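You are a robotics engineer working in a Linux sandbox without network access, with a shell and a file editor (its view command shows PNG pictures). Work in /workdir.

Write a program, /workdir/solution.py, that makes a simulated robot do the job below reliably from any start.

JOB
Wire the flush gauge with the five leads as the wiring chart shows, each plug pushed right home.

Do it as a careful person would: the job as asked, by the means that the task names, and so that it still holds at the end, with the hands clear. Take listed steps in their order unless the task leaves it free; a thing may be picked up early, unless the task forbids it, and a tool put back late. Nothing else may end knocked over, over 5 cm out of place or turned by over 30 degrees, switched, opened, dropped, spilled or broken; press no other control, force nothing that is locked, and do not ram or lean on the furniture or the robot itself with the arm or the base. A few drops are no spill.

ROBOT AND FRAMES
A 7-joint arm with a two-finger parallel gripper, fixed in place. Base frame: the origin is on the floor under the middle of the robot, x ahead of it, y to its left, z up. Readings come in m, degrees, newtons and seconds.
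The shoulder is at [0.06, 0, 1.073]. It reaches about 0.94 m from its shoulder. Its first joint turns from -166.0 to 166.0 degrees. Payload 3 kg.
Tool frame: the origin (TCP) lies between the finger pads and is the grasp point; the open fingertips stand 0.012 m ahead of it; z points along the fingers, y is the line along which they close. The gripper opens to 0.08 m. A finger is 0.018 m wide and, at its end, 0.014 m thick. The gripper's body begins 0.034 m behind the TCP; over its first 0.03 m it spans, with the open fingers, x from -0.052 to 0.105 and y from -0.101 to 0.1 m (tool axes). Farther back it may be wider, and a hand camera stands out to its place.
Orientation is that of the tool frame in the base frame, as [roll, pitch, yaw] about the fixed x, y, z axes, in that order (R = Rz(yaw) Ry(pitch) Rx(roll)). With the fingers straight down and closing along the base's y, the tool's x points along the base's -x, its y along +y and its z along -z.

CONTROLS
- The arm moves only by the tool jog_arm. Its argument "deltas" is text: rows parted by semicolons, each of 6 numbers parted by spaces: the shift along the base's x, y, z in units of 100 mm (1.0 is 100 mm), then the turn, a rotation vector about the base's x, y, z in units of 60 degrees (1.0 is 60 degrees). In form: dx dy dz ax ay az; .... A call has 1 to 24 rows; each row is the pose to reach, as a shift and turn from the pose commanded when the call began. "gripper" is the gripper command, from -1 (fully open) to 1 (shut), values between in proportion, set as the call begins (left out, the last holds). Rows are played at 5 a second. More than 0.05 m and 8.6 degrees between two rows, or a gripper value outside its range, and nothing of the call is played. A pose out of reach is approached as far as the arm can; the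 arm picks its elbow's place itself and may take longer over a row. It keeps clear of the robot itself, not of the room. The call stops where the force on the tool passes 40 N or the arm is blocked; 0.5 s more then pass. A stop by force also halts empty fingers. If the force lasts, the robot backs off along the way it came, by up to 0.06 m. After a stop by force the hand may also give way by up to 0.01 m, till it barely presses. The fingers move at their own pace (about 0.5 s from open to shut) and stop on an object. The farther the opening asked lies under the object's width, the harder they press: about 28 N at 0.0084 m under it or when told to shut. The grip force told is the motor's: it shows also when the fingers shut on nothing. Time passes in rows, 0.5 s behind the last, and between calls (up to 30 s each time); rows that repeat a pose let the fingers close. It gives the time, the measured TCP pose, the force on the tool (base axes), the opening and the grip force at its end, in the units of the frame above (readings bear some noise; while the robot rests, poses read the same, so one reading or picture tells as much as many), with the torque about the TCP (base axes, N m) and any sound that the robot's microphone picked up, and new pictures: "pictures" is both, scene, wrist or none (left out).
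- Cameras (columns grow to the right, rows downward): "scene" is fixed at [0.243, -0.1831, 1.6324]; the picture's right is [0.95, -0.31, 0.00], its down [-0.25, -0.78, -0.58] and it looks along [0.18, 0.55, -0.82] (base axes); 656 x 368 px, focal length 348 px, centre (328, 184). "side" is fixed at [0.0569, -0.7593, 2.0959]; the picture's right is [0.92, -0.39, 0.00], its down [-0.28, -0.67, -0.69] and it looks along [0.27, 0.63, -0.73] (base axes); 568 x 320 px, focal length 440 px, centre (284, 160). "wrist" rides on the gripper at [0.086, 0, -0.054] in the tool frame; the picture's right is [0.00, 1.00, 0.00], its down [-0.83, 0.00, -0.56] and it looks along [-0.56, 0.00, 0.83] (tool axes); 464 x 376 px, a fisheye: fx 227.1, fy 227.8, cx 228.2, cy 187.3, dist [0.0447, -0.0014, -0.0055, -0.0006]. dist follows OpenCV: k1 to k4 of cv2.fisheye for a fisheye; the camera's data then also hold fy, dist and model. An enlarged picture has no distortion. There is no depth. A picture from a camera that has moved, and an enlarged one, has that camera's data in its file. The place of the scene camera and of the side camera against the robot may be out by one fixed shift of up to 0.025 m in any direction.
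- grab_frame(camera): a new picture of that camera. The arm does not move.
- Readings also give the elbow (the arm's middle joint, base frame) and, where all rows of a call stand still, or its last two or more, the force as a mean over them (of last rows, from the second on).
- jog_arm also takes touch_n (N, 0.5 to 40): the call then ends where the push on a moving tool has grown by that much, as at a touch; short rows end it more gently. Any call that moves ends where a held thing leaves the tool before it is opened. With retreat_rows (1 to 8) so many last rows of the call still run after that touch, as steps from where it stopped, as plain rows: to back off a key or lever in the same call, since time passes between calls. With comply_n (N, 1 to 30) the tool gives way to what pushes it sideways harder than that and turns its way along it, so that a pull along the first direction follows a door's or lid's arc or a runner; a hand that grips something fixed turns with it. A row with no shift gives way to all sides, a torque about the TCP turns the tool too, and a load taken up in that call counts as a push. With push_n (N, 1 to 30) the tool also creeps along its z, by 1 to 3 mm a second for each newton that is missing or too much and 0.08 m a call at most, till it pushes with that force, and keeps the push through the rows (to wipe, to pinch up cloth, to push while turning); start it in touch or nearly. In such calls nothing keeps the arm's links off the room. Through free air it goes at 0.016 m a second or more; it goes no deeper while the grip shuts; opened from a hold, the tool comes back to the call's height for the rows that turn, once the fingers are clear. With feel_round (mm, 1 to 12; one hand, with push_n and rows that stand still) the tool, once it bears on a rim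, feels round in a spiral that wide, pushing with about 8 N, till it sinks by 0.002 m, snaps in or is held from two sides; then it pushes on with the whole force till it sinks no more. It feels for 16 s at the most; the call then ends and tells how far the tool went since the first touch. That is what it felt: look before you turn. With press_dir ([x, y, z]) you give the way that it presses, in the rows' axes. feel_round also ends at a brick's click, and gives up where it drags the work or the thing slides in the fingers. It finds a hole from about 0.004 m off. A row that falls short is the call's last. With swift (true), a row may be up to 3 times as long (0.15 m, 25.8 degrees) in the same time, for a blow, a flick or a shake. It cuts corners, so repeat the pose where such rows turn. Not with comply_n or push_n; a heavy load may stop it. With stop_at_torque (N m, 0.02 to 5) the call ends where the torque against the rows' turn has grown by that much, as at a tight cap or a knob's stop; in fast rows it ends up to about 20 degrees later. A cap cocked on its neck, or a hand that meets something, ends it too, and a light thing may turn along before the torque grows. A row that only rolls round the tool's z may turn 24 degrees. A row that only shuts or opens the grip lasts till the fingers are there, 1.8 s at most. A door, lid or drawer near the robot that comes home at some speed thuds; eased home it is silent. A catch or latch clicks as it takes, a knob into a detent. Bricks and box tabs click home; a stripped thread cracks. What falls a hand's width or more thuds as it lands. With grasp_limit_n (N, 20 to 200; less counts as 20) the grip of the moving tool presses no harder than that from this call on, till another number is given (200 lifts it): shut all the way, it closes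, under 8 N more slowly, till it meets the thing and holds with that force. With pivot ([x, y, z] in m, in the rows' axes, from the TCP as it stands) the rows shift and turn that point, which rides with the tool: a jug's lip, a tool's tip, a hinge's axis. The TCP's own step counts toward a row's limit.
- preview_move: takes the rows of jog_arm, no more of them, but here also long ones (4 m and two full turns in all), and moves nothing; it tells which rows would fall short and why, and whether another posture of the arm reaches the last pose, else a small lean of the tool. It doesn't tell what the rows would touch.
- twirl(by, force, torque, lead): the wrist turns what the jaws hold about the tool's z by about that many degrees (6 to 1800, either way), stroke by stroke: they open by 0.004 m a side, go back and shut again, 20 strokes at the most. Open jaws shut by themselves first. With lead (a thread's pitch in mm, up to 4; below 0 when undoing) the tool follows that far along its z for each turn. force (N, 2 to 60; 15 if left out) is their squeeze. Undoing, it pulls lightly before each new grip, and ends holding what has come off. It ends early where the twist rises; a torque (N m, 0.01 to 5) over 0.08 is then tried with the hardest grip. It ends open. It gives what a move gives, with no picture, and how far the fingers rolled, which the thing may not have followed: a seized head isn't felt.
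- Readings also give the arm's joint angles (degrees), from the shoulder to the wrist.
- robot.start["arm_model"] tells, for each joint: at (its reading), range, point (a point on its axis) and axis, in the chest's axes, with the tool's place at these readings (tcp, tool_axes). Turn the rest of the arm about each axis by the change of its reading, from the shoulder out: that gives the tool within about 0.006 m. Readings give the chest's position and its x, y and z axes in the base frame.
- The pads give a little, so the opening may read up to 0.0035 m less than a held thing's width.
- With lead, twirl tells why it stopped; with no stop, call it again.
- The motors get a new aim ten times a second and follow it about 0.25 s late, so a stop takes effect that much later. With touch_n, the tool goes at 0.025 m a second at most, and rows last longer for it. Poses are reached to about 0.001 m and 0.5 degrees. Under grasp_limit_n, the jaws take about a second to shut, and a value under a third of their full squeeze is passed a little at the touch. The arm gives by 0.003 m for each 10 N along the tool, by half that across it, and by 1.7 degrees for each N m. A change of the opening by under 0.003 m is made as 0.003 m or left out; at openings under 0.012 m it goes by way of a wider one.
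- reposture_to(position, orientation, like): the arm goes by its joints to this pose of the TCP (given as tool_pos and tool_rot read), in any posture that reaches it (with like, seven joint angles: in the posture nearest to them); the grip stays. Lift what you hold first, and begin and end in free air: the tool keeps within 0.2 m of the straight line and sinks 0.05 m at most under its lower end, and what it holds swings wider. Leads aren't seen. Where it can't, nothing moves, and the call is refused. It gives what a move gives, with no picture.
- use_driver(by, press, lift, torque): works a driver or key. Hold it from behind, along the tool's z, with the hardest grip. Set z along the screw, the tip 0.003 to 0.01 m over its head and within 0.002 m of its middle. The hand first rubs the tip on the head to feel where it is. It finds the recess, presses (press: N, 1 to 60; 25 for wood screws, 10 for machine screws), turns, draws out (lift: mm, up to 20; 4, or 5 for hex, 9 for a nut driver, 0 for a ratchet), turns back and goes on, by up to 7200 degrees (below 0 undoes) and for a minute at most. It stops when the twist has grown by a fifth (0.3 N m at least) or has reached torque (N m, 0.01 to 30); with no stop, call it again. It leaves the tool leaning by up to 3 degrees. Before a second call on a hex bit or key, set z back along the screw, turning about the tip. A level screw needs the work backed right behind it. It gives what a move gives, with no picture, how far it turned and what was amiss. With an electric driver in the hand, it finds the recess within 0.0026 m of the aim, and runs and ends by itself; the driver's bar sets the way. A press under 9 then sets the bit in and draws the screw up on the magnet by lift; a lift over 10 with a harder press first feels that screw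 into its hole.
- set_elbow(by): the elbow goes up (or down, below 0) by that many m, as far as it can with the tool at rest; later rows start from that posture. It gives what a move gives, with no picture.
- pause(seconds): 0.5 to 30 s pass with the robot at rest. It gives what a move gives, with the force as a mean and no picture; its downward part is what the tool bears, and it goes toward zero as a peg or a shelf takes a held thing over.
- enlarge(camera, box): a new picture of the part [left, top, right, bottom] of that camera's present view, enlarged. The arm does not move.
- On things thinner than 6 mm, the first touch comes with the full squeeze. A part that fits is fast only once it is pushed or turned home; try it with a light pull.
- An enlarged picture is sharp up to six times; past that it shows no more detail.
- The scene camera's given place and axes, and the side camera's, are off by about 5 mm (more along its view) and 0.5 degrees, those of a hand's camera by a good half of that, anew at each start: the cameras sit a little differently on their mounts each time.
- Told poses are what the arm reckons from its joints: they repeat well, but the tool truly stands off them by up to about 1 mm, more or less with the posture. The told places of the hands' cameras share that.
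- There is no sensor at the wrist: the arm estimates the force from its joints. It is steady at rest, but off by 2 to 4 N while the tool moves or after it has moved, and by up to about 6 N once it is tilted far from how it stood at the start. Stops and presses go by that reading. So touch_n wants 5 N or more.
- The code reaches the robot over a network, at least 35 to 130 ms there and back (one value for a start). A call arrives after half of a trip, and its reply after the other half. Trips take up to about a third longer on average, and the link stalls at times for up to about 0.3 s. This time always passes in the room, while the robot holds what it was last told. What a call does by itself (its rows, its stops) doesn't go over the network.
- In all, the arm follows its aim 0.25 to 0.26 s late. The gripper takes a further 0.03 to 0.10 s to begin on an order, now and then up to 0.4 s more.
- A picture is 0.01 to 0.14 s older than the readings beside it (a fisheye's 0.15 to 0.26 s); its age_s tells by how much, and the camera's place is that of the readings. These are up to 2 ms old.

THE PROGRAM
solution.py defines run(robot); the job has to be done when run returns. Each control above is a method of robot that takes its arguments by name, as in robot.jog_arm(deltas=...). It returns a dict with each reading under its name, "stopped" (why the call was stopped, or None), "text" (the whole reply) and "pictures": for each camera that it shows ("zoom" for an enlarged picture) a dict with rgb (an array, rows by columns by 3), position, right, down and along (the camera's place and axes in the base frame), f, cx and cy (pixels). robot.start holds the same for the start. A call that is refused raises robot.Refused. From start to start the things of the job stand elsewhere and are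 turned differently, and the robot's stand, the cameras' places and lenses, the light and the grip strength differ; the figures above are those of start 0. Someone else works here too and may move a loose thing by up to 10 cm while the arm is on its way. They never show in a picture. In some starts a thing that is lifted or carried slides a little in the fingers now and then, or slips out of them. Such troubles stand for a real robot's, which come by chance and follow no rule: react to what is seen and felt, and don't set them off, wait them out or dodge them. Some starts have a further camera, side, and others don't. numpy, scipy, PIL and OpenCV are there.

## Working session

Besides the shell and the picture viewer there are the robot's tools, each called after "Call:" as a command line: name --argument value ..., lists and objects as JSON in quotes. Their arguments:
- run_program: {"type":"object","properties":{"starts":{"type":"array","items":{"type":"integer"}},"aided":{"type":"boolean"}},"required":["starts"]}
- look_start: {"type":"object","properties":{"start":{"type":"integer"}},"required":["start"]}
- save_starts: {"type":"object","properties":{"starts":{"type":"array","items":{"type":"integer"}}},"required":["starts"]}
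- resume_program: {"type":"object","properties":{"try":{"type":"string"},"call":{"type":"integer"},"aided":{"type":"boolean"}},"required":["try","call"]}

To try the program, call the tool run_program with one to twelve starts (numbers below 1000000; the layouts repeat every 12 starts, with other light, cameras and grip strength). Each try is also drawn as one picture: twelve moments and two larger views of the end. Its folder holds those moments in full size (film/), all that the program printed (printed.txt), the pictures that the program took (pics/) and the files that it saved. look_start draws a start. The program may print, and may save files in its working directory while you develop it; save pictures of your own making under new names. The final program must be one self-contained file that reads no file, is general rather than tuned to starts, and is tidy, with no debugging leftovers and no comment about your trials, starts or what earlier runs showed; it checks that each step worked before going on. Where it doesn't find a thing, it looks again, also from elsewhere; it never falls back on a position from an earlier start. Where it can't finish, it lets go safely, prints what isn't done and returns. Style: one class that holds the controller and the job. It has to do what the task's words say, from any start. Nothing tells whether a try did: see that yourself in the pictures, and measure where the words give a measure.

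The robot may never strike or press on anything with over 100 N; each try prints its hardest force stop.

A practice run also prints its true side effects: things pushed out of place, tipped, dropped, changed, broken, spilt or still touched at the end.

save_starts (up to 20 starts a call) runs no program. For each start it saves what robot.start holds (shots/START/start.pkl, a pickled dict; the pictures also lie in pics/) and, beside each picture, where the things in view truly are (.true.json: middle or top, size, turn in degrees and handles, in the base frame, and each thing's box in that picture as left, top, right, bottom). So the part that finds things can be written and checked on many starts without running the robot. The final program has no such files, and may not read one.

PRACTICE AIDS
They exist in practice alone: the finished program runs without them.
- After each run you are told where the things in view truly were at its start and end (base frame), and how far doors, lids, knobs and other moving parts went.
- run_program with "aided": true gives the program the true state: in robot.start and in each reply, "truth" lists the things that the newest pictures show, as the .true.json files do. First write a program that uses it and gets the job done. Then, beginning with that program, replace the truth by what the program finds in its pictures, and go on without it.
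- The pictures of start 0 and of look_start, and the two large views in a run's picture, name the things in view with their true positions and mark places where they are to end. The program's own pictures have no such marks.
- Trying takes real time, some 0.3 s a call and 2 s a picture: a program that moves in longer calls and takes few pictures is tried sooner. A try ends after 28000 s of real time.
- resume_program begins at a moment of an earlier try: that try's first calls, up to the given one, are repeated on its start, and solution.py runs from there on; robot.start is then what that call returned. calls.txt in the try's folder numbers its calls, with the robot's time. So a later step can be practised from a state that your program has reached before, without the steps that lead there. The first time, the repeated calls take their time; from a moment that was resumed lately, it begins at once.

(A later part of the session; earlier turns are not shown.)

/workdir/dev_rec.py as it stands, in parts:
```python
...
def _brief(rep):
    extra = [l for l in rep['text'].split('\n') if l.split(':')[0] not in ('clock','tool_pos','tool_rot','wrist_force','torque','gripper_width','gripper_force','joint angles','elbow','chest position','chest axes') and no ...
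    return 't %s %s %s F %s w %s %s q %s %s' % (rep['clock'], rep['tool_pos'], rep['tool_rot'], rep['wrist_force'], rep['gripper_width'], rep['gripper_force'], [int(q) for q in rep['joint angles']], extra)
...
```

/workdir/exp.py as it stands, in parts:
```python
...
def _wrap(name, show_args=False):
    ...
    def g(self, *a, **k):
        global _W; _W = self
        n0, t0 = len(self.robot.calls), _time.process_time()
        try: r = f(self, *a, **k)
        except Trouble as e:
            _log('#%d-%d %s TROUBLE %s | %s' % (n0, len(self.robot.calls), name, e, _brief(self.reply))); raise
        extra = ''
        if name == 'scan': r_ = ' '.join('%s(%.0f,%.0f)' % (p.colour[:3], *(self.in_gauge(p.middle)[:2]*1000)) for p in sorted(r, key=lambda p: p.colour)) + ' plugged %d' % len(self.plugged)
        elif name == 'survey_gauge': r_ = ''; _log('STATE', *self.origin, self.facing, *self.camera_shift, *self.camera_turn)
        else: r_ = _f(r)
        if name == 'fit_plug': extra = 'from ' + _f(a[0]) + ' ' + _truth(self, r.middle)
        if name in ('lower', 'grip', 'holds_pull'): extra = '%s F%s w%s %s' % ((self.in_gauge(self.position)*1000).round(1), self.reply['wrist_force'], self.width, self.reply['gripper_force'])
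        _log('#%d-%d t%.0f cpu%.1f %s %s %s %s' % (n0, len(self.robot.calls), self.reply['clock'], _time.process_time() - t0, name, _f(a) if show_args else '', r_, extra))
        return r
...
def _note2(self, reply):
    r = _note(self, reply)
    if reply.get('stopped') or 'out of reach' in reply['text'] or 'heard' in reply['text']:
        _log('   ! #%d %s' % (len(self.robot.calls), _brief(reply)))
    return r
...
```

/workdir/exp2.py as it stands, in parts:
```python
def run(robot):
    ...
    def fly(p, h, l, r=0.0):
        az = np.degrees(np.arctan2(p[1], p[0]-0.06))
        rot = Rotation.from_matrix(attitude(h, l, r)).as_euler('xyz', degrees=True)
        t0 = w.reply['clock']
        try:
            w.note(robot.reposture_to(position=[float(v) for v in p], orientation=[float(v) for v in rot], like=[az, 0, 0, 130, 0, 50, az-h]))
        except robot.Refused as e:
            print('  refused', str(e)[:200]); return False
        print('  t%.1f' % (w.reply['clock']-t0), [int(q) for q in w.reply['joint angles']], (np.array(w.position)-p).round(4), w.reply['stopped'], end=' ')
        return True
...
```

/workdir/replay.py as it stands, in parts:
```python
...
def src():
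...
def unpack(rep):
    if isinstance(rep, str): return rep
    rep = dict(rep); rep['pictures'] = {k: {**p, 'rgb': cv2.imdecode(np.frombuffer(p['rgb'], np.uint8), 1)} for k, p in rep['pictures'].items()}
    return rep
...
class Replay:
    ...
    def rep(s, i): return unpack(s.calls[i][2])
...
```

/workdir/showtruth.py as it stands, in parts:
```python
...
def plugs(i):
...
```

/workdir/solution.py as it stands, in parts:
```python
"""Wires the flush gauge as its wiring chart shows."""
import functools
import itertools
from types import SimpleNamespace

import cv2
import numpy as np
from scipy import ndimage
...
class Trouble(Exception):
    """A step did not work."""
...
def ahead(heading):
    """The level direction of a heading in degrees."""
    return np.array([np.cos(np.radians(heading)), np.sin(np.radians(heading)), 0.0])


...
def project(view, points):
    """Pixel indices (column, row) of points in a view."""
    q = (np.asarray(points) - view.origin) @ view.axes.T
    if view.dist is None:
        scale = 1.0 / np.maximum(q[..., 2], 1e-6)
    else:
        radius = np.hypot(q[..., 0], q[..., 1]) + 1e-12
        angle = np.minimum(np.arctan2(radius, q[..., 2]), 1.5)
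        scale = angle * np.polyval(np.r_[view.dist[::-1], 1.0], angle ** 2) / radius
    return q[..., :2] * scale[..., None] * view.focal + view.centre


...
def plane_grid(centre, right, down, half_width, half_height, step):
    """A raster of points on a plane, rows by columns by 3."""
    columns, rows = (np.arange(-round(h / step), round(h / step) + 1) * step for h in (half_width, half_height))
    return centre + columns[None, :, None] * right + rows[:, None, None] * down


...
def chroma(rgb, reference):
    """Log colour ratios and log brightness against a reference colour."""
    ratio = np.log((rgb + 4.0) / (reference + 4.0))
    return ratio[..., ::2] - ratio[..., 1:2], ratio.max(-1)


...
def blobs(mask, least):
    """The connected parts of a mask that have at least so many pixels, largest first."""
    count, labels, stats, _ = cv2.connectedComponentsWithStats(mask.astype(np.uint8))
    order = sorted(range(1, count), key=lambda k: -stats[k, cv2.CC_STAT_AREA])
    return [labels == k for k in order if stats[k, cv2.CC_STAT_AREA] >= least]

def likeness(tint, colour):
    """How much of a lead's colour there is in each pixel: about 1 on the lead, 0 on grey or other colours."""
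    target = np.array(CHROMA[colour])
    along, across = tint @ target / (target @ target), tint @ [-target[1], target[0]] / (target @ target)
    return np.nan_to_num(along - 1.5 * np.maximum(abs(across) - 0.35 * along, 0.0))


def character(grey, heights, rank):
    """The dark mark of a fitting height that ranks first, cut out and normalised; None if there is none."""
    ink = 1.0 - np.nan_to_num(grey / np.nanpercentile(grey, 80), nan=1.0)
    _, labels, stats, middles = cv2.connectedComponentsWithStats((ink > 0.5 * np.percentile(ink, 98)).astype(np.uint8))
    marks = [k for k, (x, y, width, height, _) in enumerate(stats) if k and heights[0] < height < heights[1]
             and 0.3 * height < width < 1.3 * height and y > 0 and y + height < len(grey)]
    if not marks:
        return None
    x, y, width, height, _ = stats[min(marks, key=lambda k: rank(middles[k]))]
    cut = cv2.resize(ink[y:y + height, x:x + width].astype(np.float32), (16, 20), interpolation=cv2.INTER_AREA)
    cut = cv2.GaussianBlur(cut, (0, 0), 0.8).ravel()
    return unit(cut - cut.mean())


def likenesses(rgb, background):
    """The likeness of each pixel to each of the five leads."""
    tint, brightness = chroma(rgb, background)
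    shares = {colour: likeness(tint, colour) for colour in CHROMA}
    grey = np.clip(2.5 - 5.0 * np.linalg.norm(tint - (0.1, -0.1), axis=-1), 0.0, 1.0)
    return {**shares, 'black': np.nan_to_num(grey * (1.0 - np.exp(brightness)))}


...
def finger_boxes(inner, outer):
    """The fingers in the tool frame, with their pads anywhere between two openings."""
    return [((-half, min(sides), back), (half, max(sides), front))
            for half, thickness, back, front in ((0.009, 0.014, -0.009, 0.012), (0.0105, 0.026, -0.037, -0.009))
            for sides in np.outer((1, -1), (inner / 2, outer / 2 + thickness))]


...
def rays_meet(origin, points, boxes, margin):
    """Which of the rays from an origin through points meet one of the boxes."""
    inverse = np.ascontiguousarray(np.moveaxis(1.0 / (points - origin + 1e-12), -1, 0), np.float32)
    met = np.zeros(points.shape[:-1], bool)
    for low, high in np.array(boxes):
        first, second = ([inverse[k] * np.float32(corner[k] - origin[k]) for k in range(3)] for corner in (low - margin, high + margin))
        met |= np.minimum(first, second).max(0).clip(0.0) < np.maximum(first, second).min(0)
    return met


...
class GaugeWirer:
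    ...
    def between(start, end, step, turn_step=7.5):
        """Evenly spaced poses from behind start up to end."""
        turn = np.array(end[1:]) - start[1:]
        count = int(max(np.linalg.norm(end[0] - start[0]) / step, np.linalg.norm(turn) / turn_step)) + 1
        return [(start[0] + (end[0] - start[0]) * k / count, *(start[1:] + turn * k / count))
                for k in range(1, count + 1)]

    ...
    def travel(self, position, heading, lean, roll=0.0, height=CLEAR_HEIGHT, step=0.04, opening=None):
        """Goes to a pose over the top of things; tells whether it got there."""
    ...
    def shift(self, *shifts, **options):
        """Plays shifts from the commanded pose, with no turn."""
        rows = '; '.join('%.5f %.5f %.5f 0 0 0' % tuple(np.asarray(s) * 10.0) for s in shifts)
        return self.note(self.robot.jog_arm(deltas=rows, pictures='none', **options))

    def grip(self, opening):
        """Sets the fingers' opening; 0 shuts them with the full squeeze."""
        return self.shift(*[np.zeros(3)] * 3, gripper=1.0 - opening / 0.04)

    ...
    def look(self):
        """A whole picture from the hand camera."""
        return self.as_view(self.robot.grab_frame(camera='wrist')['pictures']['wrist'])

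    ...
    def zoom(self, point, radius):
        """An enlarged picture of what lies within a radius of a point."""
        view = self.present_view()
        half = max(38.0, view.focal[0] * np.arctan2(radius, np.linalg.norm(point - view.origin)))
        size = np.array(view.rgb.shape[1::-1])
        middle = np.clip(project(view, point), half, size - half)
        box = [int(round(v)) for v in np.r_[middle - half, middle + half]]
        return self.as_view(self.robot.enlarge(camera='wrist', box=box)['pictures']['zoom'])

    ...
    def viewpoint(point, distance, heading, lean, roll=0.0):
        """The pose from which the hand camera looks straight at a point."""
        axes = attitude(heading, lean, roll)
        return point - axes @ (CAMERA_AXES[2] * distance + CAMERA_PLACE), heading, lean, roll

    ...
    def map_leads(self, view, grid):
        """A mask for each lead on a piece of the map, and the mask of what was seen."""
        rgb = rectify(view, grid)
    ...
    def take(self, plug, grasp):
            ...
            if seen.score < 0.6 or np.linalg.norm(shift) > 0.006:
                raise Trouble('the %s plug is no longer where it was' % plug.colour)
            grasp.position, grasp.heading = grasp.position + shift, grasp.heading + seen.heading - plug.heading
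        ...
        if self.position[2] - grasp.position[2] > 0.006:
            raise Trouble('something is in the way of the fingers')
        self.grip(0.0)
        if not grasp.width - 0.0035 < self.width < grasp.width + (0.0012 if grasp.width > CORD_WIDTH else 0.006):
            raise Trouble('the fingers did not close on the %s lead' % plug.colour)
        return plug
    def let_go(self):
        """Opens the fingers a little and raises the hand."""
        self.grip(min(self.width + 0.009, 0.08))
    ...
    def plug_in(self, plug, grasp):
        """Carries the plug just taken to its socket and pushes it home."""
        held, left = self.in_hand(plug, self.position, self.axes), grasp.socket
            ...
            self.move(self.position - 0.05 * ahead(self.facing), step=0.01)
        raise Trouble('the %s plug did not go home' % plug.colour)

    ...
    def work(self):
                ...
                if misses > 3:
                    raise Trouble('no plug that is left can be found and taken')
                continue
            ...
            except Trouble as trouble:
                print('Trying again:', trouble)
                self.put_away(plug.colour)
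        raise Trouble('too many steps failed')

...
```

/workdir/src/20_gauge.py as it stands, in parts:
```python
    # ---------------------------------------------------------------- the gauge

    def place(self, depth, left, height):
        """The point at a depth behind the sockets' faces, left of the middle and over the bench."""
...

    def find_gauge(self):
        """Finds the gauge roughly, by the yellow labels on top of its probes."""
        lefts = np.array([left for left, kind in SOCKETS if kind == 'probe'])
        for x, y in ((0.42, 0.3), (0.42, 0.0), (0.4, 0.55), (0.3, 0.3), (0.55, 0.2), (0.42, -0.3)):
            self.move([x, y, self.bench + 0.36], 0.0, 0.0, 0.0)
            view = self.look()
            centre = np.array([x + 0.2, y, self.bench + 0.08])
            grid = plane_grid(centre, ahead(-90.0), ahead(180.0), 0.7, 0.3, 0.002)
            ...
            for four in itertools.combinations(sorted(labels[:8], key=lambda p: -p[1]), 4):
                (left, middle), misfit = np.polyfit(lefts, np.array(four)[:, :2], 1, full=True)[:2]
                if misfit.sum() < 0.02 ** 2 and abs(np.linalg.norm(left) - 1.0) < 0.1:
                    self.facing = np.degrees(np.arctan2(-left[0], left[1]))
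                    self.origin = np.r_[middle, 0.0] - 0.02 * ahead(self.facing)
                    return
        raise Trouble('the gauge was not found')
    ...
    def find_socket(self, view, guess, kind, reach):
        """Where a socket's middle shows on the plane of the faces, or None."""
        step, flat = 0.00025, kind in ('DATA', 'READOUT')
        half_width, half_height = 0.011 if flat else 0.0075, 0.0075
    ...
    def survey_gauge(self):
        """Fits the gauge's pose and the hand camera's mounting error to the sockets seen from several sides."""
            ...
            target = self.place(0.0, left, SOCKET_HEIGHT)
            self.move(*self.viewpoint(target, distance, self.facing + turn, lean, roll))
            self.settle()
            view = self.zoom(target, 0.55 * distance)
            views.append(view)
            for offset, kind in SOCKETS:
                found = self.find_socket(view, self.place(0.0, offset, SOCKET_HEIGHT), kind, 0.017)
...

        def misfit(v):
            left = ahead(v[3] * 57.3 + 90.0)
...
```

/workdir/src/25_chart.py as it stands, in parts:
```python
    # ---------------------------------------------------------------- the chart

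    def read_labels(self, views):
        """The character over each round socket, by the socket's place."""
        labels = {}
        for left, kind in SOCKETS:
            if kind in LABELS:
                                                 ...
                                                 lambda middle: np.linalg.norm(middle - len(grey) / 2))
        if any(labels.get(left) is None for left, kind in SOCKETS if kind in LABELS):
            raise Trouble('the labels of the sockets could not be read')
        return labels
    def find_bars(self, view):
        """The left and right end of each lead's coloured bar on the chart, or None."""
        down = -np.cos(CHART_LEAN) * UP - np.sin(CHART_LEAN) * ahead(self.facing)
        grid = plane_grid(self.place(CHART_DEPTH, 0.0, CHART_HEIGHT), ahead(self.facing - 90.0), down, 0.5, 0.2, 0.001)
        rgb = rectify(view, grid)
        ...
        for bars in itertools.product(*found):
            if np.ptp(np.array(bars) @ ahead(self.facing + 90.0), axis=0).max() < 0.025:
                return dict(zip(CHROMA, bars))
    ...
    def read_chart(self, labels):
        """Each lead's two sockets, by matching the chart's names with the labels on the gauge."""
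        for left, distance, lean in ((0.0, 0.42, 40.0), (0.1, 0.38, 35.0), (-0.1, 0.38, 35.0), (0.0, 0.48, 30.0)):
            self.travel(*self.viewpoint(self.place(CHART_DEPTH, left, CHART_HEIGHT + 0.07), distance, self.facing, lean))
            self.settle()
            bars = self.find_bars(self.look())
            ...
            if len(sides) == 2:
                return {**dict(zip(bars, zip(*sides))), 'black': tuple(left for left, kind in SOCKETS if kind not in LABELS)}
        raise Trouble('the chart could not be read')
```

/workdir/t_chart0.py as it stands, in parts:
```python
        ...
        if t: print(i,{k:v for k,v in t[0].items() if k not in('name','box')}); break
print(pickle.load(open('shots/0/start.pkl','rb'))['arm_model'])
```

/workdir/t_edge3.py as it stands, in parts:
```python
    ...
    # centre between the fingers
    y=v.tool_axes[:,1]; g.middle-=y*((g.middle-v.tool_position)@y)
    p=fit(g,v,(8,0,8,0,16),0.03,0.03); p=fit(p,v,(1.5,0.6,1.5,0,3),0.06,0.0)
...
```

```bash
cd /workdir && cat > src/00_head.py <<'E'
"""Wires the flush gauge as its wiring chart shows.

The hand camera surveys the gauge, reads the chart and maps the leads. One plug after the other is then taken from
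above and pushed home until it snaps. A plug that cannot be taken as it lies is first brought to a clear place.

A pose is (position, heading, lean, roll): the fingers point down, lean along the heading and roll about it.
"""
import functools
import itertools
from types import SimpleNamespace

import cv2
import numpy as np
from scipy import ndimage, signal
from scipy.optimize import least_squares, linear_sum_assignment
from scipy.spatial.transform import Rotation

UP = np.array([0.0, 0.0, 1.0])

# The hand camera's nominal place and axes (right, down, along) in the tool frame.
CAMERA_PLACE = np.array([0.086, 0.0, -0.054])
CAMERA_AXES = np.array([[0.0, 1.0, 0.0], [-0.82696, 0.0, -0.56227], [-0.56227, 0.0, 0.82696]])

# The arm: from the TCP back to the flange and aside to the wrist, and how near and far from the shoulder these get.
HAND_LENGTH, WRIST_OFFSET = 0.207, 0.088
NEAREST_FLANGE, FARTHEST_WRIST = 0.31, 0.71

# Boxes are (low corner, high corner). These are the hand's, behind its fingers, in the tool frame.
HAND_BOXES = [((-0.019, -0.102, -0.066), (0.019, 0.102, -0.037)), ((-0.027, -0.102, -0.11), (0.027, 0.102, -0.066)),
              ((-0.054, -0.017, -0.086), (-0.019, 0.017, -0.046)), ((0.019, -0.016, -0.09), (0.101, 0.016, -0.052)),
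              ((0.101, -0.016, -0.09), (0.114, 0.016, -0.064)), ((-0.055, -0.055, -0.16), (0.055, 0.055, -0.11))]

# The gauge's frame is (depth behind the sockets' faces, left of the amplifier's middle, height over the bench).
SOCKETS = {0.32: 'probe', 0.21: 'probe', 0.10: 'channel', 0.05: 'channel', 0.0: 'channel', -0.05: 'channel',
           -0.10: 'data', -0.21: 'probe', -0.30: 'probe', -0.40: 'readout'}
PROBES = [left for left, kind in SOCKETS.items() if kind == 'probe']
SOCKET_HEIGHT = 0.045
GAUGE_BOXES = [((0.0, -0.13, 0.0), (0.135, 0.13, 0.092)), ((0.0, -0.444, 0.0), (0.1, -0.356, 0.145)),
               ((-0.023, -0.412, 0.0), (0.0, -0.388, 0.006)), ((0.018, -0.35, 0.0), (0.1, 0.37, 0.007)),
               ((0.105, -0.37, 0.0), (0.3, 0.39, 0.13)),
               *[((0.0, left - 0.016, 0.0), (0.105, left + 0.016, 0.078)) for left in PROBES]]
# The labels of the round sockets: rise over the socket, half the side of the field, heights of a character.
LABELS = {'probe': (0.021, 0.0105, (0.009, 0.020)), 'channel': (0.029, 0.015, (0.012, 0.027))}
CHART_DEPTH, CHART_HEIGHT, CHART_LEAN = 0.30, 0.22, np.radians(18.0)
BENCH_LEVEL, BENCH_DEPTH = 0.74, 0.335
CLEAR_HEIGHT = 0.22

# The map of the bench: the depth and left of its first cell, its rows and columns, and the size of a cell.
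MAP_CORNER, MAP_SHAPE, MAP_STEP = np.array([0.12, 0.7]), (521, 1401), 0.001

# A plug's body as half its length, width and height. The black plug is flat, and may stand on its edge.
ROUND, FLAT, ON_EDGE = (0.0162, 0.0072, 0.0072), (0.0153, 0.0093, 0.0066), (0.0153, 0.0066, 0.0093)
PIN, RELIEF = 0.010, 0.013
CORD_LENGTH, CORD_WIDTH, CORD_STEP = 0.53, 0.004, 0.005

# The leads' colours as log(R/G), log(B/G) against the bench.
CHROMA = {'red': (1.1, -0.15), 'yellow': (0.22, -1.15), 'green': (-0.7, -0.6), 'blue': (-0.38, 0.52)}


def changed(record, **fields):
    return SimpleNamespace(**{**vars(record), **fields})


def unit(vector):
    return vector / (np.linalg.norm(vector, axis=-1, keepdims=True) + 1e-12)


def ahead(heading):
    """The level direction of a heading in degrees."""
    angle = np.radians(heading)
    return np.stack([np.cos(angle), np.sin(angle), 0.0 * angle], -1)


def bearing(vector):
    """The heading of a direction."""
    return np.degrees(np.arctan2(vector[..., 1], vector[..., 0]))


def wrap(angle):
    return (angle + 180.0) % 360.0 - 180.0


@functools.lru_cache(4096)
def attitude(heading, lean, roll):
    """The tool's axes at a pose, as columns; the camera is behind the fingers."""
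    return Rotation.from_euler('ZXY', [heading, roll, -lean], degrees=True).as_matrix() @ np.diag([-1.0, 1.0, -1.0])


def raised(pose, rise):
    return pose[0] + rise * UP, *pose[1:]


def between(start, end, step):
    """Evenly spaced poses from behind start up to end."""
    turn = np.subtract(end[1:], start[1:])
    count = int(max(np.linalg.norm(end[0] - start[0]) / step, np.linalg.norm(turn) / 7.5)) + 1
    return [(start[0] + (end[0] - start[0]) * k / count, *(start[1:] + turn * k / count)) for k in range(1, count + 1)]


def viewpoint(point, distance, *angles):
    """The pose from which the hand camera looks straight at a point."""
    return point - attitude(*angles) @ (CAMERA_AXES[2] * distance + CAMERA_PLACE), *angles


def finger_boxes(inner, outer):
    """The fingers in the tool frame, with their pads anywhere between two openings."""
    return [((-half, min(sides), back), (half, max(sides), front))
            for half, thickness, back, front in ((0.009, 0.014, -0.009, 0.012), (0.0105, 0.026, -0.037, -0.009))
            for sides in np.outer((1, -1), (inner / 2, outer / 2 + thickness))]


@functools.cache
def hand_points(opening):
    """Points on the hand and on the room that its fingers sweep, in the tool frame."""
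    points = []
    for boxes, spacing in ((finger_boxes(0.0, opening), 0.005), (HAND_BOXES, 0.012)):
        for low, high in np.array(boxes):
            lines = [np.linspace(a, b, int((b - a) / spacing) + 2) for a, b in zip(low, high)]
            grid = np.stack(np.meshgrid(*lines), -1).reshape(-1, 3)
            points.append(grid[(grid == high)[:, 2] | ((grid == low) | (grid == high))[:, :2].all(1)])
    return np.concatenate(points)


def rays_meet(origin, points, boxes, margin):
    """Which of the rays from an origin through points meet one of the boxes."""
    inverse = np.moveaxis(1.0 / (points - origin + 1e-12), -1, 0).copy()
    met = np.zeros(points.shape[:-1], bool)
    for low, high in np.array(boxes):
        first, second = (inverse * (corner - origin)[:, None, None] for corner in (low - margin, high + margin))
        met |= np.minimum(first, second).max(0).clip(0.0) < np.maximum(first, second).min(0)
    return met


def project(view, points):
    """Pixel indices (column, row) of points in a view."""
    local = (np.asarray(points) - view.origin) @ view.axes.T
    if view.dist is None:
        scale = 1.0 / np.maximum(local[..., 2], 1e-6)
    else:
        radius = np.hypot(local[..., 0], local[..., 1]) + 1e-12
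        angle = np.minimum(np.arctan2(radius, local[..., 2]), 1.5)
        scale = angle * np.polyval(np.r_[view.dist[::-1], 1.0], angle ** 2) / radius
    return local[..., :2] * scale[..., None] * view.focal + view.centre


def sample(image, pixels):
    """Image values at a table of sub-pixel places; NaN outside the image."""
    return cv2.remap(image, pixels.astype(np.float32), None, cv2.INTER_LINEAR, borderValue=(np.nan,) * 4)


def plane_grid(centre, right, down, half_width, half_height, step):
    """A raster of points on a plane, rows by columns by 3."""
    columns, rows = (np.arange(-round(h / step), round(h / step) + 1) * step for h in (half_width, half_height))
    return centre + columns[None, :, None] * right + rows[:, None, None] * down


def rectify(view, grid):
    return sample(view.rgb, project(view, grid))


def morph(mask, operation, size):
    return cv2.morphologyEx(mask.astype(np.uint8), operation, cv2.getStructuringElement(cv2.MORPH_ELLIPSE, (size, size))) > 0


def blobs(mask, least):
    """The connected parts of a mask that have at least so many pixels, largest first."""
    count, labels, stats, _ = cv2.connectedComponentsWithStats(mask.astype(np.uint8))
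    order = sorted(range(1, count), key=lambda k: -stats[k, cv2.CC_STAT_AREA])
    return [labels == k for k in order if stats[k, cv2.CC_STAT_AREA] >= least]


def distances(mask):
    """How far each cell of the map is from a mask."""
    return cv2.distanceTransform((~mask).astype(np.uint8), cv2.DIST_L2, 5) * MAP_STEP


def cells(points):
    """The rows and columns on the map of points in the gauge's frame."""
    index = ((MAP_CORNER - points[..., :2]) / MAP_STEP).round().clip(0, np.array(MAP_SHAPE) - 1).astype(int)
    return index[..., 0], index[..., 1]


def chroma(rgb, reference):
    """Log colour ratios and log brightness against a reference colour."""
    ratio = np.log((rgb + 4.0) / (reference + 4.0))
    return ratio[..., ::2] - ratio[..., 1:2], ratio.max(-1)


def likeness(tint, colour):
    """How much of a lead's colour there is in each pixel: about 1 on the lead, 0 on grey or other colours."""
    target = np.array(CHROMA[colour])
    along, across = tint @ target / (target @ target), tint @ [-target[1], target[0]] / (target @ target)
    return np.nan_to_num(along - 1.5 * np.maximum(abs(across) - 0.35 * along, 0.0))


def likenesses(rgb, background):
    """The likeness of each pixel to each of the five leads."""
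    tint, brightness = chroma(rgb, background)
    grey = np.clip(2.5 - 5.0 * np.linalg.norm(tint - (0.1, -0.1), axis=-1), 0.0, 1.0)
    return {**{colour: likeness(tint, colour) for colour in CHROMA}, 'black': grey * (1.0 - np.exp(brightness))}


def character(grey, heights, rank):
    """The dark mark of a fitting height that ranks first, cut out and normalised; None if there is none."""
    ink = 1.0 - np.nan_to_num(grey / np.nanpercentile(grey, 80), nan=1.0)
    _, _, stats, middles = cv2.connectedComponentsWithStats((ink > 0.5 * np.percentile(ink, 98)).astype(np.uint8))
    marks = [k for k, (_, y, width, height, _) in enumerate(stats) if k and heights[0] < height < heights[1]
             and 0.3 * height < width < 1.3 * height and y > 0 and y + height < len(grey)]
    if not marks:
        return None
    x, y, width, height, _ = stats[min(marks, key=lambda k: rank(middles[k]))]
    cut = cv2.resize(ink[y:y + height, x:x + width].astype(np.float32), (16, 20), interpolation=cv2.INTER_AREA)
    cut = cv2.GaussianBlur(cut, (0, 0), 0.8).ravel()
    return unit(cut - cut.mean())


def new_plug(colour, middle, heading):
    return SimpleNamespace(colour=colour, shape=FLAT if colour == 'black' else ROUND, middle=middle, heading=heading, pitch=0.0)


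def plug_axes(heading, pitch):
    """The axes of a plug, or of several, as columns: along the pin, to its left, up."""
    return Rotation.from_euler('ZY', np.stack([heading, -pitch], -1), degrees=True).as_matrix()


@functools.cache
def plug_templates(shape):
    """A plug on the map, turned in steps of 5 degrees: body and cord count for it, their border against it."""
    forward, left = np.mgrid[42:-43:-1, 42:-43:-1] * MAP_STEP
    x, y, _ = ahead(np.arange(0.0, 360.0, 5.0)).T[..., None, None]
    along, across = forward * x + left * y, abs(left * x - forward * y)
    outside = np.maximum(abs(along) - shape[0] - 0.001, across - shape[1])
    tail = (along < 0.0) & (along > -0.04) & (across < np.interp(-along, (shape[0], 0.03), (0.0045, 0.0025)))
    inside = (outside < 0.0) | tail
    return ((inside - 0.5 * ((outside < 0.004) & ~inside)) / inside.sum((1, 2), keepdims=True)).astype(np.float32)


def match_plug(mask, blob, shape):
    """How well a plug covers a blob on the map at best, on which cell, and at which angle."""
    row, column = (int(index.mean()) for index in np.nonzero(blob))
    patch = np.pad(mask, 60)[None, row:row + 121, column:column + 121].astype(np.float32)
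    scores = signal.fftconvolve(patch, plug_templates(shape)[:, ::-1, ::-1], 'valid', axes=(1, 2))
    turn, down, right = np.unravel_index(scores.argmax(), scores.shape)
    return scores.max(), tuple(np.clip((row + down - 18, column + right - 18), 0, np.array(mask.shape) - 1)), 5.0 * turn


def outline(plug, view):
    """Points on the outline of a plug's body and strain relief in a view, in the plug's axes, and its normals there."""
    circle = ahead(np.arange(0.0, 360.0, 15.0))[:, ::-1]
    ring = np.sign(circle) * abs(circle) ** (1.0 if plug.shape == ROUND else 0.2) * plug.shape
    end, relief = np.outer((plug.shape[0], RELIEF), (1.0, 0.0, 0.0))
    parts = np.r_[ring + end, ring - end], np.r_[circle * 0.0044 - end, circle * 0.003 - end - relief]
    pixels = [project(view, plug.middle + part @ plug_axes(plug.heading, plug.pitch).T).astype(np.float32) for part in parts]
    hulls = [cv2.convexHull(part, returnPoints=False)[:, 0] for part in pixels]
    points, normals = [], []
    for own, other in ((0, 1), (1, 0)):
        loop = np.r_[hulls[own], hulls[own][0]]
        sides = np.diff(pixels[own][loop], axis=0)
        lengths = np.r_[0.0, np.linalg.norm(sides, axis=1).cumsum()]
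        for place in np.interp(np.arange(0.0, lengths[-1], 6.0), lengths, np.arange(len(loop))):
            side, share = int(place), place % 1.0
            pixel = pixels[own][loop[side]] + share * sides[side]
            if cv2.pointPolygonTest(pixels[other][hulls[other]], pixel.tolist(), False) < 0:
                points.append((1.0 - share, share) @ parts[own][loop[side:side + 2]])
                normals.append(unit(sides[side])[::-1] * (1.0, -1.0))
    return np.array(points).reshape(-1, 3), np.array(normals).reshape(-1, 2)


def fit_plug(plug, view, spans):
    """The plug whose outline best meets the edges in a view, within spans: along, left (mm), heading, pitch (degrees)."""
    down, right = np.gradient(cv2.GaussianBlur(np.log(view.rgb + 6.0), (0, 0), 1.2), axis=(0, 1))
    edges = np.stack([(right * right).sum(2), (right * down).sum(2), (down * down).sum(2)], -1)
    strength = np.sqrt(edges[..., :1] + edges[..., 2:])
    edges /= strength * (strength + 0.03) + 1e-9
    for scale, count, blur in ((1.0, 17, 3.0), (0.3, 9, 1.5), (0.1, 7, 0.5)):
        points, normals = outline(plug, view)
        if not len(points):
            return changed(plug, score=0.0)
        x, y = normals.T
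        steps = np.array(list(itertools.product(*[np.linspace(-span, span, count) if span else [0.0] for span in spans]))) * scale
        middles = plug.middle + 0.001 * steps[:, :2] @ ahead(plug.heading + np.array([0.0, 90.0]))
        turns = plug_axes(plug.heading + steps[:, 2], plug.pitch + steps[:, 3])
        met = sample(cv2.GaussianBlur(edges, (0, 0), blur), project(view, middles[:, None] + points @ turns.transpose(0, 2, 1)))
        scores = (np.nan_to_num(met) * np.c_[x * x - y * y / 2, 3.0 * x * y, y * y - x * x / 2]).sum(2).mean(1)
        best = scores.argmax()
        plug = changed(plug, middle=middles[best], heading=plug.heading + steps[best, 2], pitch=plug.pitch + steps[best, 3],
                       score=scores[best])
    return plug


def dragged(chain, shifts):
    """Where the links of a limp chain come to lie when its first link is drawn by each of the shifts."""
    lengths = np.linalg.norm(np.diff(chain, axis=0), axis=1)
    links = np.repeat(chain[:, None], len(shifts), 1)
    for share in np.linspace(0.0, 1.0, 16):
        links[0] = chain[0] + share * shifts
        for k, length in enumerate(lengths):
            link = links[k + 1] - links[k]
            links[k + 1] = links[k] + unit(link) * np.linalg.norm(link, axis=1, keepdims=True).clip(0.9 * length, length)
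    return links


E
cat > src/10_motion.py <<'E'
class GaugeWirer:
    """The controller and the job. A step that does not work raises RuntimeError."""

    def __init__(self, robot):
        self.robot = robot
        self.shoulder = np.add(robot.start['chest position'], robot.start['arm_model']['point'][1])
        self.reply = self.position = self.axes = self.width = None
        self.heading = self.lean = self.roll = 0.0
        self.camera_error = np.zeros(6)
        self.origin = self.facing = self.frame = None
        self.wiring, self.plugged, self.cords = {}, {}, {}
        self.loose, self.tried, self.laid = [], [], None
        self.in_doubt, self.topple_side = False, 1.0
        self.note(robot.start)
        self.lens = self.look()

    # ------------------------------------------------------------------ moving

    def note(self, reply):
        """Takes over the readings of a reply. A plug that pops out puts all plugs in doubt."""
        self.reply, self.position, self.width = reply, np.array(reply['tool_pos'], float), reply['gripper_width']
        self.axes = Rotation.from_euler('xyz', reply['tool_rot'], degrees=True).as_matrix()
        heading, self.roll, pitch = Rotation.from_matrix(self.axes * (-1.0, 1.0, -1.0)).as_euler('ZXY', degrees=True)
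        self.heading, self.lean = self.heading + wrap(heading - self.heading), -pitch
        self.in_doubt |= self.heard('pop')

    def heard(self, sound):
        return sound in (self.reply.get('heard') or '')

    def pose(self):
        return self.position, self.heading, self.lean, self.roll

    def rows(self, poses):
        """Poses as rows from the present pose."""
        rows = []
        for position, *angles in poses:
            turn = Rotation.from_matrix(attitude(*angles) @ self.axes.T).as_rotvec(degrees=True)
            rows.append(' '.join('%.5f' % value for value in np.r_[(position - self.position) * 10.0, turn / 60.0]))
        return '; '.join(rows)

    def follow(self, poses, **options):
        """Goes through poses; tells whether it got to the last without being stopped."""
        poses = poses + poses[-1:]
        while poses:
            self.note(self.robot.jog_arm(deltas=self.rows(poses[:24]), pictures='none', **options))
            if self.reply['stopped'] or 'out of reach' in self.reply['text']:
                return False
            poses = poses[23:] if len(poses) > 24 else []
        return True

    def move(self, pose, step=0.035, **options):
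        """Goes straight to a pose; tells whether it got there."""
        return self.follow(between(self.pose(), pose, step), **options)

    def move_by(self, shift, step=0.035, **options):
        return self.move((self.position + shift, *self.pose()[1:]), step, **options)

    def nudge(self, shift, count=3, **options):
        """Holds a shift from the commanded pose for some rows."""
        rows = ['%.5f %.5f %.5f 0 0 0' % tuple(shift * 10.0)] * count
        self.note(self.robot.jog_arm(deltas='; '.join(rows), pictures='none', **options))

    def grip(self, opening):
        """Sets the fingers' opening; 0 shuts them with the full squeeze."""
        self.nudge(0.0 * UP, gripper=1.0 - opening / 0.04)

    def settle(self, seconds=1.2):
        self.note(self.robot.pause(seconds=seconds))

    def rise(self, height):
        """Raises the hand to at least a height over the bench."""
        short = self.place(0.0, 0.0, height)[2] - self.position[2]
        return short < 0.005 or self.move_by(short * UP, 0.03)

    def fly(self, pose):
        """Takes the empty hand to a pose high over the bench, with the elbow up; tells whether it got there."""
        self.rise(CLEAR_HEIGHT)
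        azimuth = float(bearing(pose[0] - self.shoulder))
        orientation = Rotation.from_matrix(attitude(*pose[1:])).as_euler('xyz', degrees=True)
        try:
            reply = self.robot.reposture_to(position=pose[0].tolist(), orientation=orientation.tolist(),
                                            like=[azimuth, 0.0, 0.0, 130.0, 0.0, 50.0, azimuth - float(pose[1])])
        except self.robot.Refused:
            return False
        self.heading = pose[1]
        self.note(reply)
        return np.linalg.norm(self.position - pose[0]) < 0.01

    def flange(self, pose):
        """The flange's place from the shoulder at a pose."""
        return pose[0] - HAND_LENGTH * attitude(*pose[1:])[:, 2] - self.shoulder

    def unwound(self, position, heading):
        """A heading within the turn that the wrist can make at a place, and how far it is from that turn's ends."""
        middle = bearing(position - self.shoulder) + 45.0
        return middle + wrap(heading - middle), 164.0 - abs(wrap(heading - middle))

    def strain(self, pose):
        """0 where the arm holds a pose at ease, 1 at its limits."""
        flange, along = self.flange(pose), attitude(*pose[1:])[:, 2]
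        wrist = flange - WRIST_OFFSET * unit(flange - (flange @ along) * along)
        margins = ((FARTHEST_WRIST - np.linalg.norm(wrist)) / 0.05, (np.linalg.norm(flange[:2]) - NEAREST_FLANGE) / 0.05,
                   (self.unwound(*pose[:2])[1] - 10.0) / 25.0)
        return max(1.0 - min(margins), 0.0)

    def kept_off(self, pose):
        """A pose moved out from the robot's column as far as the arm needs."""
        flange = self.flange(pose) * (1.0, 1.0, 0.0)
        return pose[0] + unit(flange) * max(NEAREST_FLANGE - np.linalg.norm(flange), 0.0), *pose[1:]

    # ------------------------------------------------------------------ looking

    @staticmethod
    def mounted(view, error):
        """A view with the camera's place and axes that follow from the tool's pose and the mounting error."""
        return changed(view, origin=view.tool_position + view.tool_axes @ (CAMERA_PLACE + error[:3]),
                       axes=CAMERA_AXES @ Rotation.from_rotvec(error[3:]).as_matrix().T @ view.tool_axes.T)

    def as_view(self, picture):
        left, _, right = np.linalg.svd(np.array([picture['right'], picture['down'], picture['along']], float))
        tool_axes = (left @ right).T @ CAMERA_AXES
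        fisheye = picture.get('model') == 'fisheye'
        view = SimpleNamespace(
            rgb=picture['rgb'].astype(np.float32), opening=self.width, tool_axes=tool_axes,
            tool_position=np.array(picture['position'], float) - tool_axes @ CAMERA_PLACE,
            focal=np.array([picture['f'], picture['fy'] if fisheye else picture['f']]),
            centre=np.array([picture['cx'], picture['cy']]) - 0.5,
            dist=np.array(picture['dist'], float) if fisheye else None)
        return self.mounted(view, self.camera_error)

    def look(self):
        """A whole picture from the hand camera."""
        return self.as_view(self.robot.grab_frame(camera='wrist')['pictures']['wrist'])

    def zoom(self, point, radius):
        """An enlarged picture of what lies within a radius of a point."""
        view = self.mounted(changed(self.lens, tool_position=self.position, tool_axes=self.axes), self.camera_error)
        size = np.array(view.rgb.shape[1::-1])
        half = np.clip(view.focal[0] * np.arctan2(radius, np.linalg.norm(point - view.origin)), 38.0, size.min() / 2 - 1.0)
        middle = np.clip(project(view, point), half, size - half)
        box = np.r_[middle - half, middle + half].round().astype(int).tolist()
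        return self.as_view(self.robot.enlarge(camera='wrist', box=box)['pictures']['zoom'])

E
python3 - <<'E'
import re
s=open('/workdir/src/20_gauge.py').read()
a=s.index('    def place('); b=s.index('    def find_gauge')
s=s[:a]+'''    def set_frame(self, origin, facing):
        self.origin, self.facing = origin, facing
        self.frame = np.array([ahead(facing), ahead(facing + 90.0), UP])

    def place(self, depth, left, height):
        """A point of the gauge's frame in the base frame."""
        return self.origin + np.array([depth, left, height]) @ self.frame

    def in_gauge(self, points):
        """Points of the base frame in the gauge's frame."""
        return (points - self.origin) @ self.frame.T

    def fixed_boxes(self):
        """The gauge and the plugs that are in."""
        return GAUGE_BOXES + [((-0.055, left - 0.01, SOCKET_HEIGHT - 0.008), (0.0, left + 0.01, SOCKET_HEIGHT + 0.008))
                              for left in self.plugged]

'''+s[b:]
s=s.replace("# ---------------------------------------------------------------- the gauge","# ------------------------------------------------------------------ the gauge")
s=s.replace("        lefts = np.array([left for left, kind in SOCKETS if kind == 'probe'])\n","")
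s=s.replace("self.move([x, y, self.bench + 0.36], 0.0, 0.0, 0.0)","self.move((np.array([x, y, BENCH_LEVEL + 0.36]), 0.0, 0.0, 0.0))")
s=s.replace("self.bench + 0.08])","BENCH_LEVEL + 0.08])").replace("np.polyfit(lefts,","np.polyfit(PROBES,")
s=s.replace("""                    self.facing = np.degrees(np.arctan2(-left[0], left[1]))
                    self.origin = np.r_[middle, 0.0] - 0.02 * ahead(self.facing)
""","""                    facing = bearing(left) - 90.0
                    self.set_frame(np.r_[middle, BENCH_LEVEL] - 0.02 * ahead(facing), facing)
""")
s=s.replace("Trouble(","RuntimeError(").replace("ahead(self.facing - 90.0)","-self.frame[1]")
s=s.replace("right * -self.frame[1] - down * UP","-right * self.frame[1] - down * UP").replace("guess + step * (-right * self.frame[1] - down * UP)","guess - step * (right * self.frame[1] + down * UP)")
s=s.replace("kind in ('DATA', 'READOUT')","kind not in LABELS").replace("'READOUT'","'readout'")
s=s.replace("self.move(*self.viewpoint(target, distance, self.facing + turn, lean, roll))\n            self.settle()","self.move(viewpoint(target, distance, self.facing + turn, lean, roll))\n            self.settle(1.5)")
s=s.replace("for offset, kind in SOCKETS:","for offset, kind in SOCKETS.items():")
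a=s.index('        def misfit(v)')
s=s[:a]+'''        def misfit(values):
            left = ahead(np.degrees(values[3]) + 90.0)
            errors = [project(self.mounted(view, values[4:]), values[:3] + offset * left) - pixel for view, offset, pixel in sights]
            return np.r_[np.ravel(errors), values[4:] * 30.0]

        if len(sights) < 12:
            raise RuntimeError('too few sockets were seen')
        guess = np.r_[self.place(0.0, 0.0, SOCKET_HEIGHT), np.radians(self.facing), self.camera_error]
        fit = least_squares(misfit, guess, x_scale=0.001, loss='soft_l1')
        if np.percentile(abs(fit.fun), 80) > 1.5:
            raise RuntimeError('the sockets do not fit the gauge')
        self.set_frame(fit.x[:3] - SOCKET_HEIGHT * UP, np.degrees(fit.x[3]))
        self.camera_error = fit.x[4:]
        return [self.mounted(view, self.camera_error) for view in views]

'''
open('/workdir/src/20_gauge.py','w').write(s)
s=open('/workdir/src/25_chart.py').read()
s=s.replace("# ---------------------------------------------------------------- the chart","# ------------------------------------------------------------------ the chart")
s=s.replace("Trouble(","RuntimeError(").replace("in SOCKETS if","in SOCKETS.items() if").replace("in SOCKETS:","in SOCKETS.items():")
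s=s.replace("ahead(self.facing - 90.0)","-self.frame[1]").replace("ahead(self.facing + 90.0)","self.frame[1]").replace("ahead(self.facing)","self.frame[0]")
s=s.replace("""            self.travel(*self.viewpoint(self.place(CHART_DEPTH, left, CHART_HEIGHT + 0.07), distance, self.facing, lean))
""","""            self.rise(CLEAR_HEIGHT)
            self.move(viewpoint(self.place(CHART_DEPTH, left, CHART_HEIGHT + 0.07), distance, self.facing, lean, 0.0))
""")
s=s.rstrip('\n')+'\n\n'
open('/workdir/src/25_chart.py','w').write(s)
E
cat > src/30_bench.py <<'E'
    # ------------------------------------------------------------------ the leads

    def map_grid(self):
        """The map's cells as points, at the height of a plug's middle."""
        half = (np.array(MAP_SHAPE) - 1) * MAP_STEP / 2
        return plane_grid(self.place(*(MAP_CORNER - half), ROUND[2]), -self.frame[1], -self.frame[0], *half[::-1], MAP_STEP)

    def hidden(self, view, grid):
        """Which points of a grid show the gauge, a plug that is in or a finger in a view."""
        points = grid[1::3, 1::3]
        in_tool = [(place - view.tool_position) @ view.tool_axes for place in (view.origin, points)]
        met = (rays_meet(self.in_gauge(view.origin), self.in_gauge(points), self.fixed_boxes(), 0.003)
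               | rays_meet(*in_tool, finger_boxes(view.opening, view.opening), 0.002))
        return cv2.resize(met.astype(np.uint8), grid.shape[1::-1], interpolation=cv2.INTER_NEAREST) > 0

    def map_leads(self, view, grid):
        """A mask for each lead on a piece of the map, and the mask of what was seen."""
        rgb = rectify(view, grid)
        seen = ~np.isnan(rgb[..., 0]) & ~self.hidden(view, grid)
        depth = self.in_gauge(grid[:, :1])[..., 0]
        on_bench = seen & (depth > 0.007 - BENCH_DEPTH)
        rgb[~on_bench] = np.median(rgb[on_bench][::7], 0) if on_bench.any() else 0.0
        shares = likenesses(rgb, cv2.medianBlur(rgb.astype(np.uint8), 61))
        masks = {colour: (share > 0.38) & on_bench for colour, share in shares.items()}
        shaded = distances(np.any([masks[colour] for colour in CHROMA], 0)) < 0.0065
        labels, count = ndimage.label(masks['black'], np.ones((3, 3)))
        masks['black'] &= (np.bincount(labels[~shaded & (depth < 0.0)], minlength=count + 1) > 40)[labels]
        return masks, seen

    def find_plugs(self, masks, grid):
        """The loose plugs on a piece of the map, each with a score."""
        anything = morph(np.any(list(masks.values()), 0), cv2.MORPH_CLOSE, 3)
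        for colour, mask in masks.items():
            bridged = morph(mask, cv2.MORPH_CLOSE, 3) | morph(mask, cv2.MORPH_CLOSE, 9) & anything
            for blob in blobs(morph(bridged, cv2.MORPH_OPEN, 11), 130)[:4]:
                score, cell, angle = match_plug(bridged, blob, FLAT if colour == 'black' else ROUND)
                if score > 0.55:
                    yield changed(new_plug(colour, grid[cell], self.facing + angle), score=score)

    def inspect(self, left):
        """Looks at the plug in a socket, and forgets it if it is gone."""
        plug = new_plug(self.plugged[left], None, self.facing)
        plug.middle = self.place(-plug.shape[0] - 0.004, left, SOCKET_HEIGHT)
        seen = fit_plug(plug, self.zoom(plug.middle - 0.005 * self.frame[0], 0.04), (8.0, 2.0, 0.0, 0.0))
        if seen.score < 0.3:
            del self.plugged[left]

    def scan(self, offset):
        """Maps the cords and the loose plugs from above. While in doubt it also inspects the plugs that are in."""
        grid, inspecting = self.map_grid(), self.in_doubt
        lefts = self.in_gauge(grid[0])[:, 1]
        stations = (np.array([0.41, 0.14, -0.13, -0.4]) + offset)[::1 if self.in_gauge(self.position)[1] > 0.0 else -1]
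        nearest = np.full(MAP_SHAPE, np.inf)
        self.cords, self.in_doubt, found = {colour: np.zeros(MAP_SHAPE, bool) for colour in self.wiring}, False, []
        for station in stations:
            position = self.place(-0.11, station, 0.29)
            outward = (position - self.shoulder) * (1.0, 1.0, 0.0)
            pose = position - unit(outward) * max(np.linalg.norm(outward) - 0.72, 0.0), self.facing, -12.0, 0.0
            if not (station != stations[0] and self.move(pose, 0.045) or self.fly(pose)):
                self.in_doubt |= inspecting
                continue
            self.settle(0.8)
            for left in list(self.plugged):
                if inspecting and stations[abs(stations - left).argmin()] == station:
                    self.inspect(left)
            view = self.zoom(self.place(-0.165, station, 0.0), 0.23)
            piece = np.s_[:, slice(*np.nonzero(abs(lefts - station) < 0.3)[0][[0, -1]])]
            masks, seen = self.map_leads(view, grid[piece])
            distance = np.where(seen, abs(lefts[piece[1]] - self.in_gauge(view.origin)[1]), np.inf)
            for colour, mask in masks.items():
                np.copyto(self.cords[colour][piece], mask, where=distance < nearest[piece])
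            nearest[piece] = np.minimum(nearest[piece], distance)
            found += [(plug.score - np.linalg.norm((plug.middle - view.origin)[:2]), plug)
                      for plug in self.find_plugs(masks, grid[piece])]
        self.loose = []
        for _, plug in sorted(found, key=lambda entry: -entry[0]):
            gaps = [np.linalg.norm(other.middle - plug.middle) for other in self.loose if other.colour == plug.colour]
            if len(gaps) < len(self.free_sockets(plug.colour)) and min(gaps, default=1.0) > 0.02:
                self.loose.append(plug)

    def trace(self, plug):
        """Points along the first half of a plug's cord, and on which of them the cord shows."""
        ink = cv2.GaussianBlur(self.cords[plug.colour].astype(np.float32), (0, 0), 1.5)
        turns = np.arange(-20.0, 21.0, 5.0)
        paths = (plug.middle - (plug.shape[0] + RELIEF) * ahead(plug.heading))[None, None]
        headings, scores = np.array([plug.heading + 180.0]), np.zeros(1)
        for _ in range(int(0.55 * CORD_LENGTH / CORD_STEP)):
            headings = (headings[:, None] + turns).ravel()
            paths = paths.repeat(len(turns), 0)
            paths = np.concatenate([paths, (paths[:, -1] + CORD_STEP * ahead(headings))[:, None]], 1)
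            ends = cells(self.in_gauge(paths[:, -1]))
            scores = (scores[:, None] - 0.3 * (turns / 20.0) ** 2).ravel() + ink[ends]
            order = np.argsort(-scores)
            kept = order[np.sort(np.unique(np.c_[ends][order], axis=0, return_index=True)[1])][:60]
            paths, headings, scores = paths[kept], headings[kept], scores[kept]
        shown = ink[cells(self.in_gauge(paths[0]))] > 0.35
        return paths[0], shown & np.logical_and.accumulate(np.convolve(shown, np.ones(10))[:len(shown)] + (np.arange(len(shown)) < 9) > 0)

    def sight(self, plug):
        """A plug as it lies now, seen from close by."""
        self.settle()
        view = self.zoom(plug.middle, 0.04)
        guesses = [changed(plug, shape=shape, middle=np.r_[plug.middle[:2], self.origin[2] + shape[2] + 0.0002])
                   for shape in ((FLAT, ON_EDGE) if plug.colour == 'black' else (ROUND,))]
        level = max((fit_plug(guess, view, (7.0, 7.0, 10.0, 0.0)) for guess in guesses), key=lambda seen: seen.score)
        tilted = fit_plug(level, view, (3.0, 0.0, 0.0, 10.0))
        if abs(tilted.pitch) < 2.5 or tilted.score < level.score + 0.03:
            return level
        ray = tilted.middle - view.origin
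        return changed(tilted, middle=tilted.middle + ray / ray[2] * plug.shape[0] * np.radians(abs(tilted.pitch)))

E
cat > src/40_plan.py <<'E'
    # ------------------------------------------------------------------ planning

    def free_sockets(self, colour):
        return [left for left in self.wiring[colour] if left not in self.plugged]

    def footprint(self, plug, behind, margin):
        """The cells under a plug's body and some length behind it."""
        length, width, _ = np.array(plug.shape) + margin
        corners = [(along, side, 0.0) for along, side in ((length, width), (length, -width), (-length - behind, -width),
                                                          (-length - behind, width))]
        rows, columns = cells(self.in_gauge(plug.middle + corners @ plug_axes(plug.heading, 0.0).T))
        return cv2.fillConvexPoly(np.zeros(MAP_SHAPE, np.uint8), np.c_[columns, rows].astype(np.int32), 1) > 0

    def heights(self, plugs=()):
        """The map of how high the hand has to stay to clear the gauge, the plugs that are in and some loose plugs."""
        heights = np.full(MAP_SHAPE, -1.0, np.float32)
        for plug in plugs:
            heights[self.footprint(plug, RELIEF, 0.002)] = 0.021
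        for low, high in np.array(self.fixed_boxes()):
            rows, columns = cells(np.array([high + 0.004, low - 0.004]))
            patch = heights[rows[0]:rows[1] + 1, columns[0]:columns[1] + 1]
            patch[:] = np.maximum(patch, high[2] + 0.004)
        return heights

    def surroundings(self, plug):
        """What is around a plug: the heights of other things, how far other cords are, and whether one lies over it."""
        others = np.any([mask for colour, mask in self.cords.items() if colour != plug.colour], 0)
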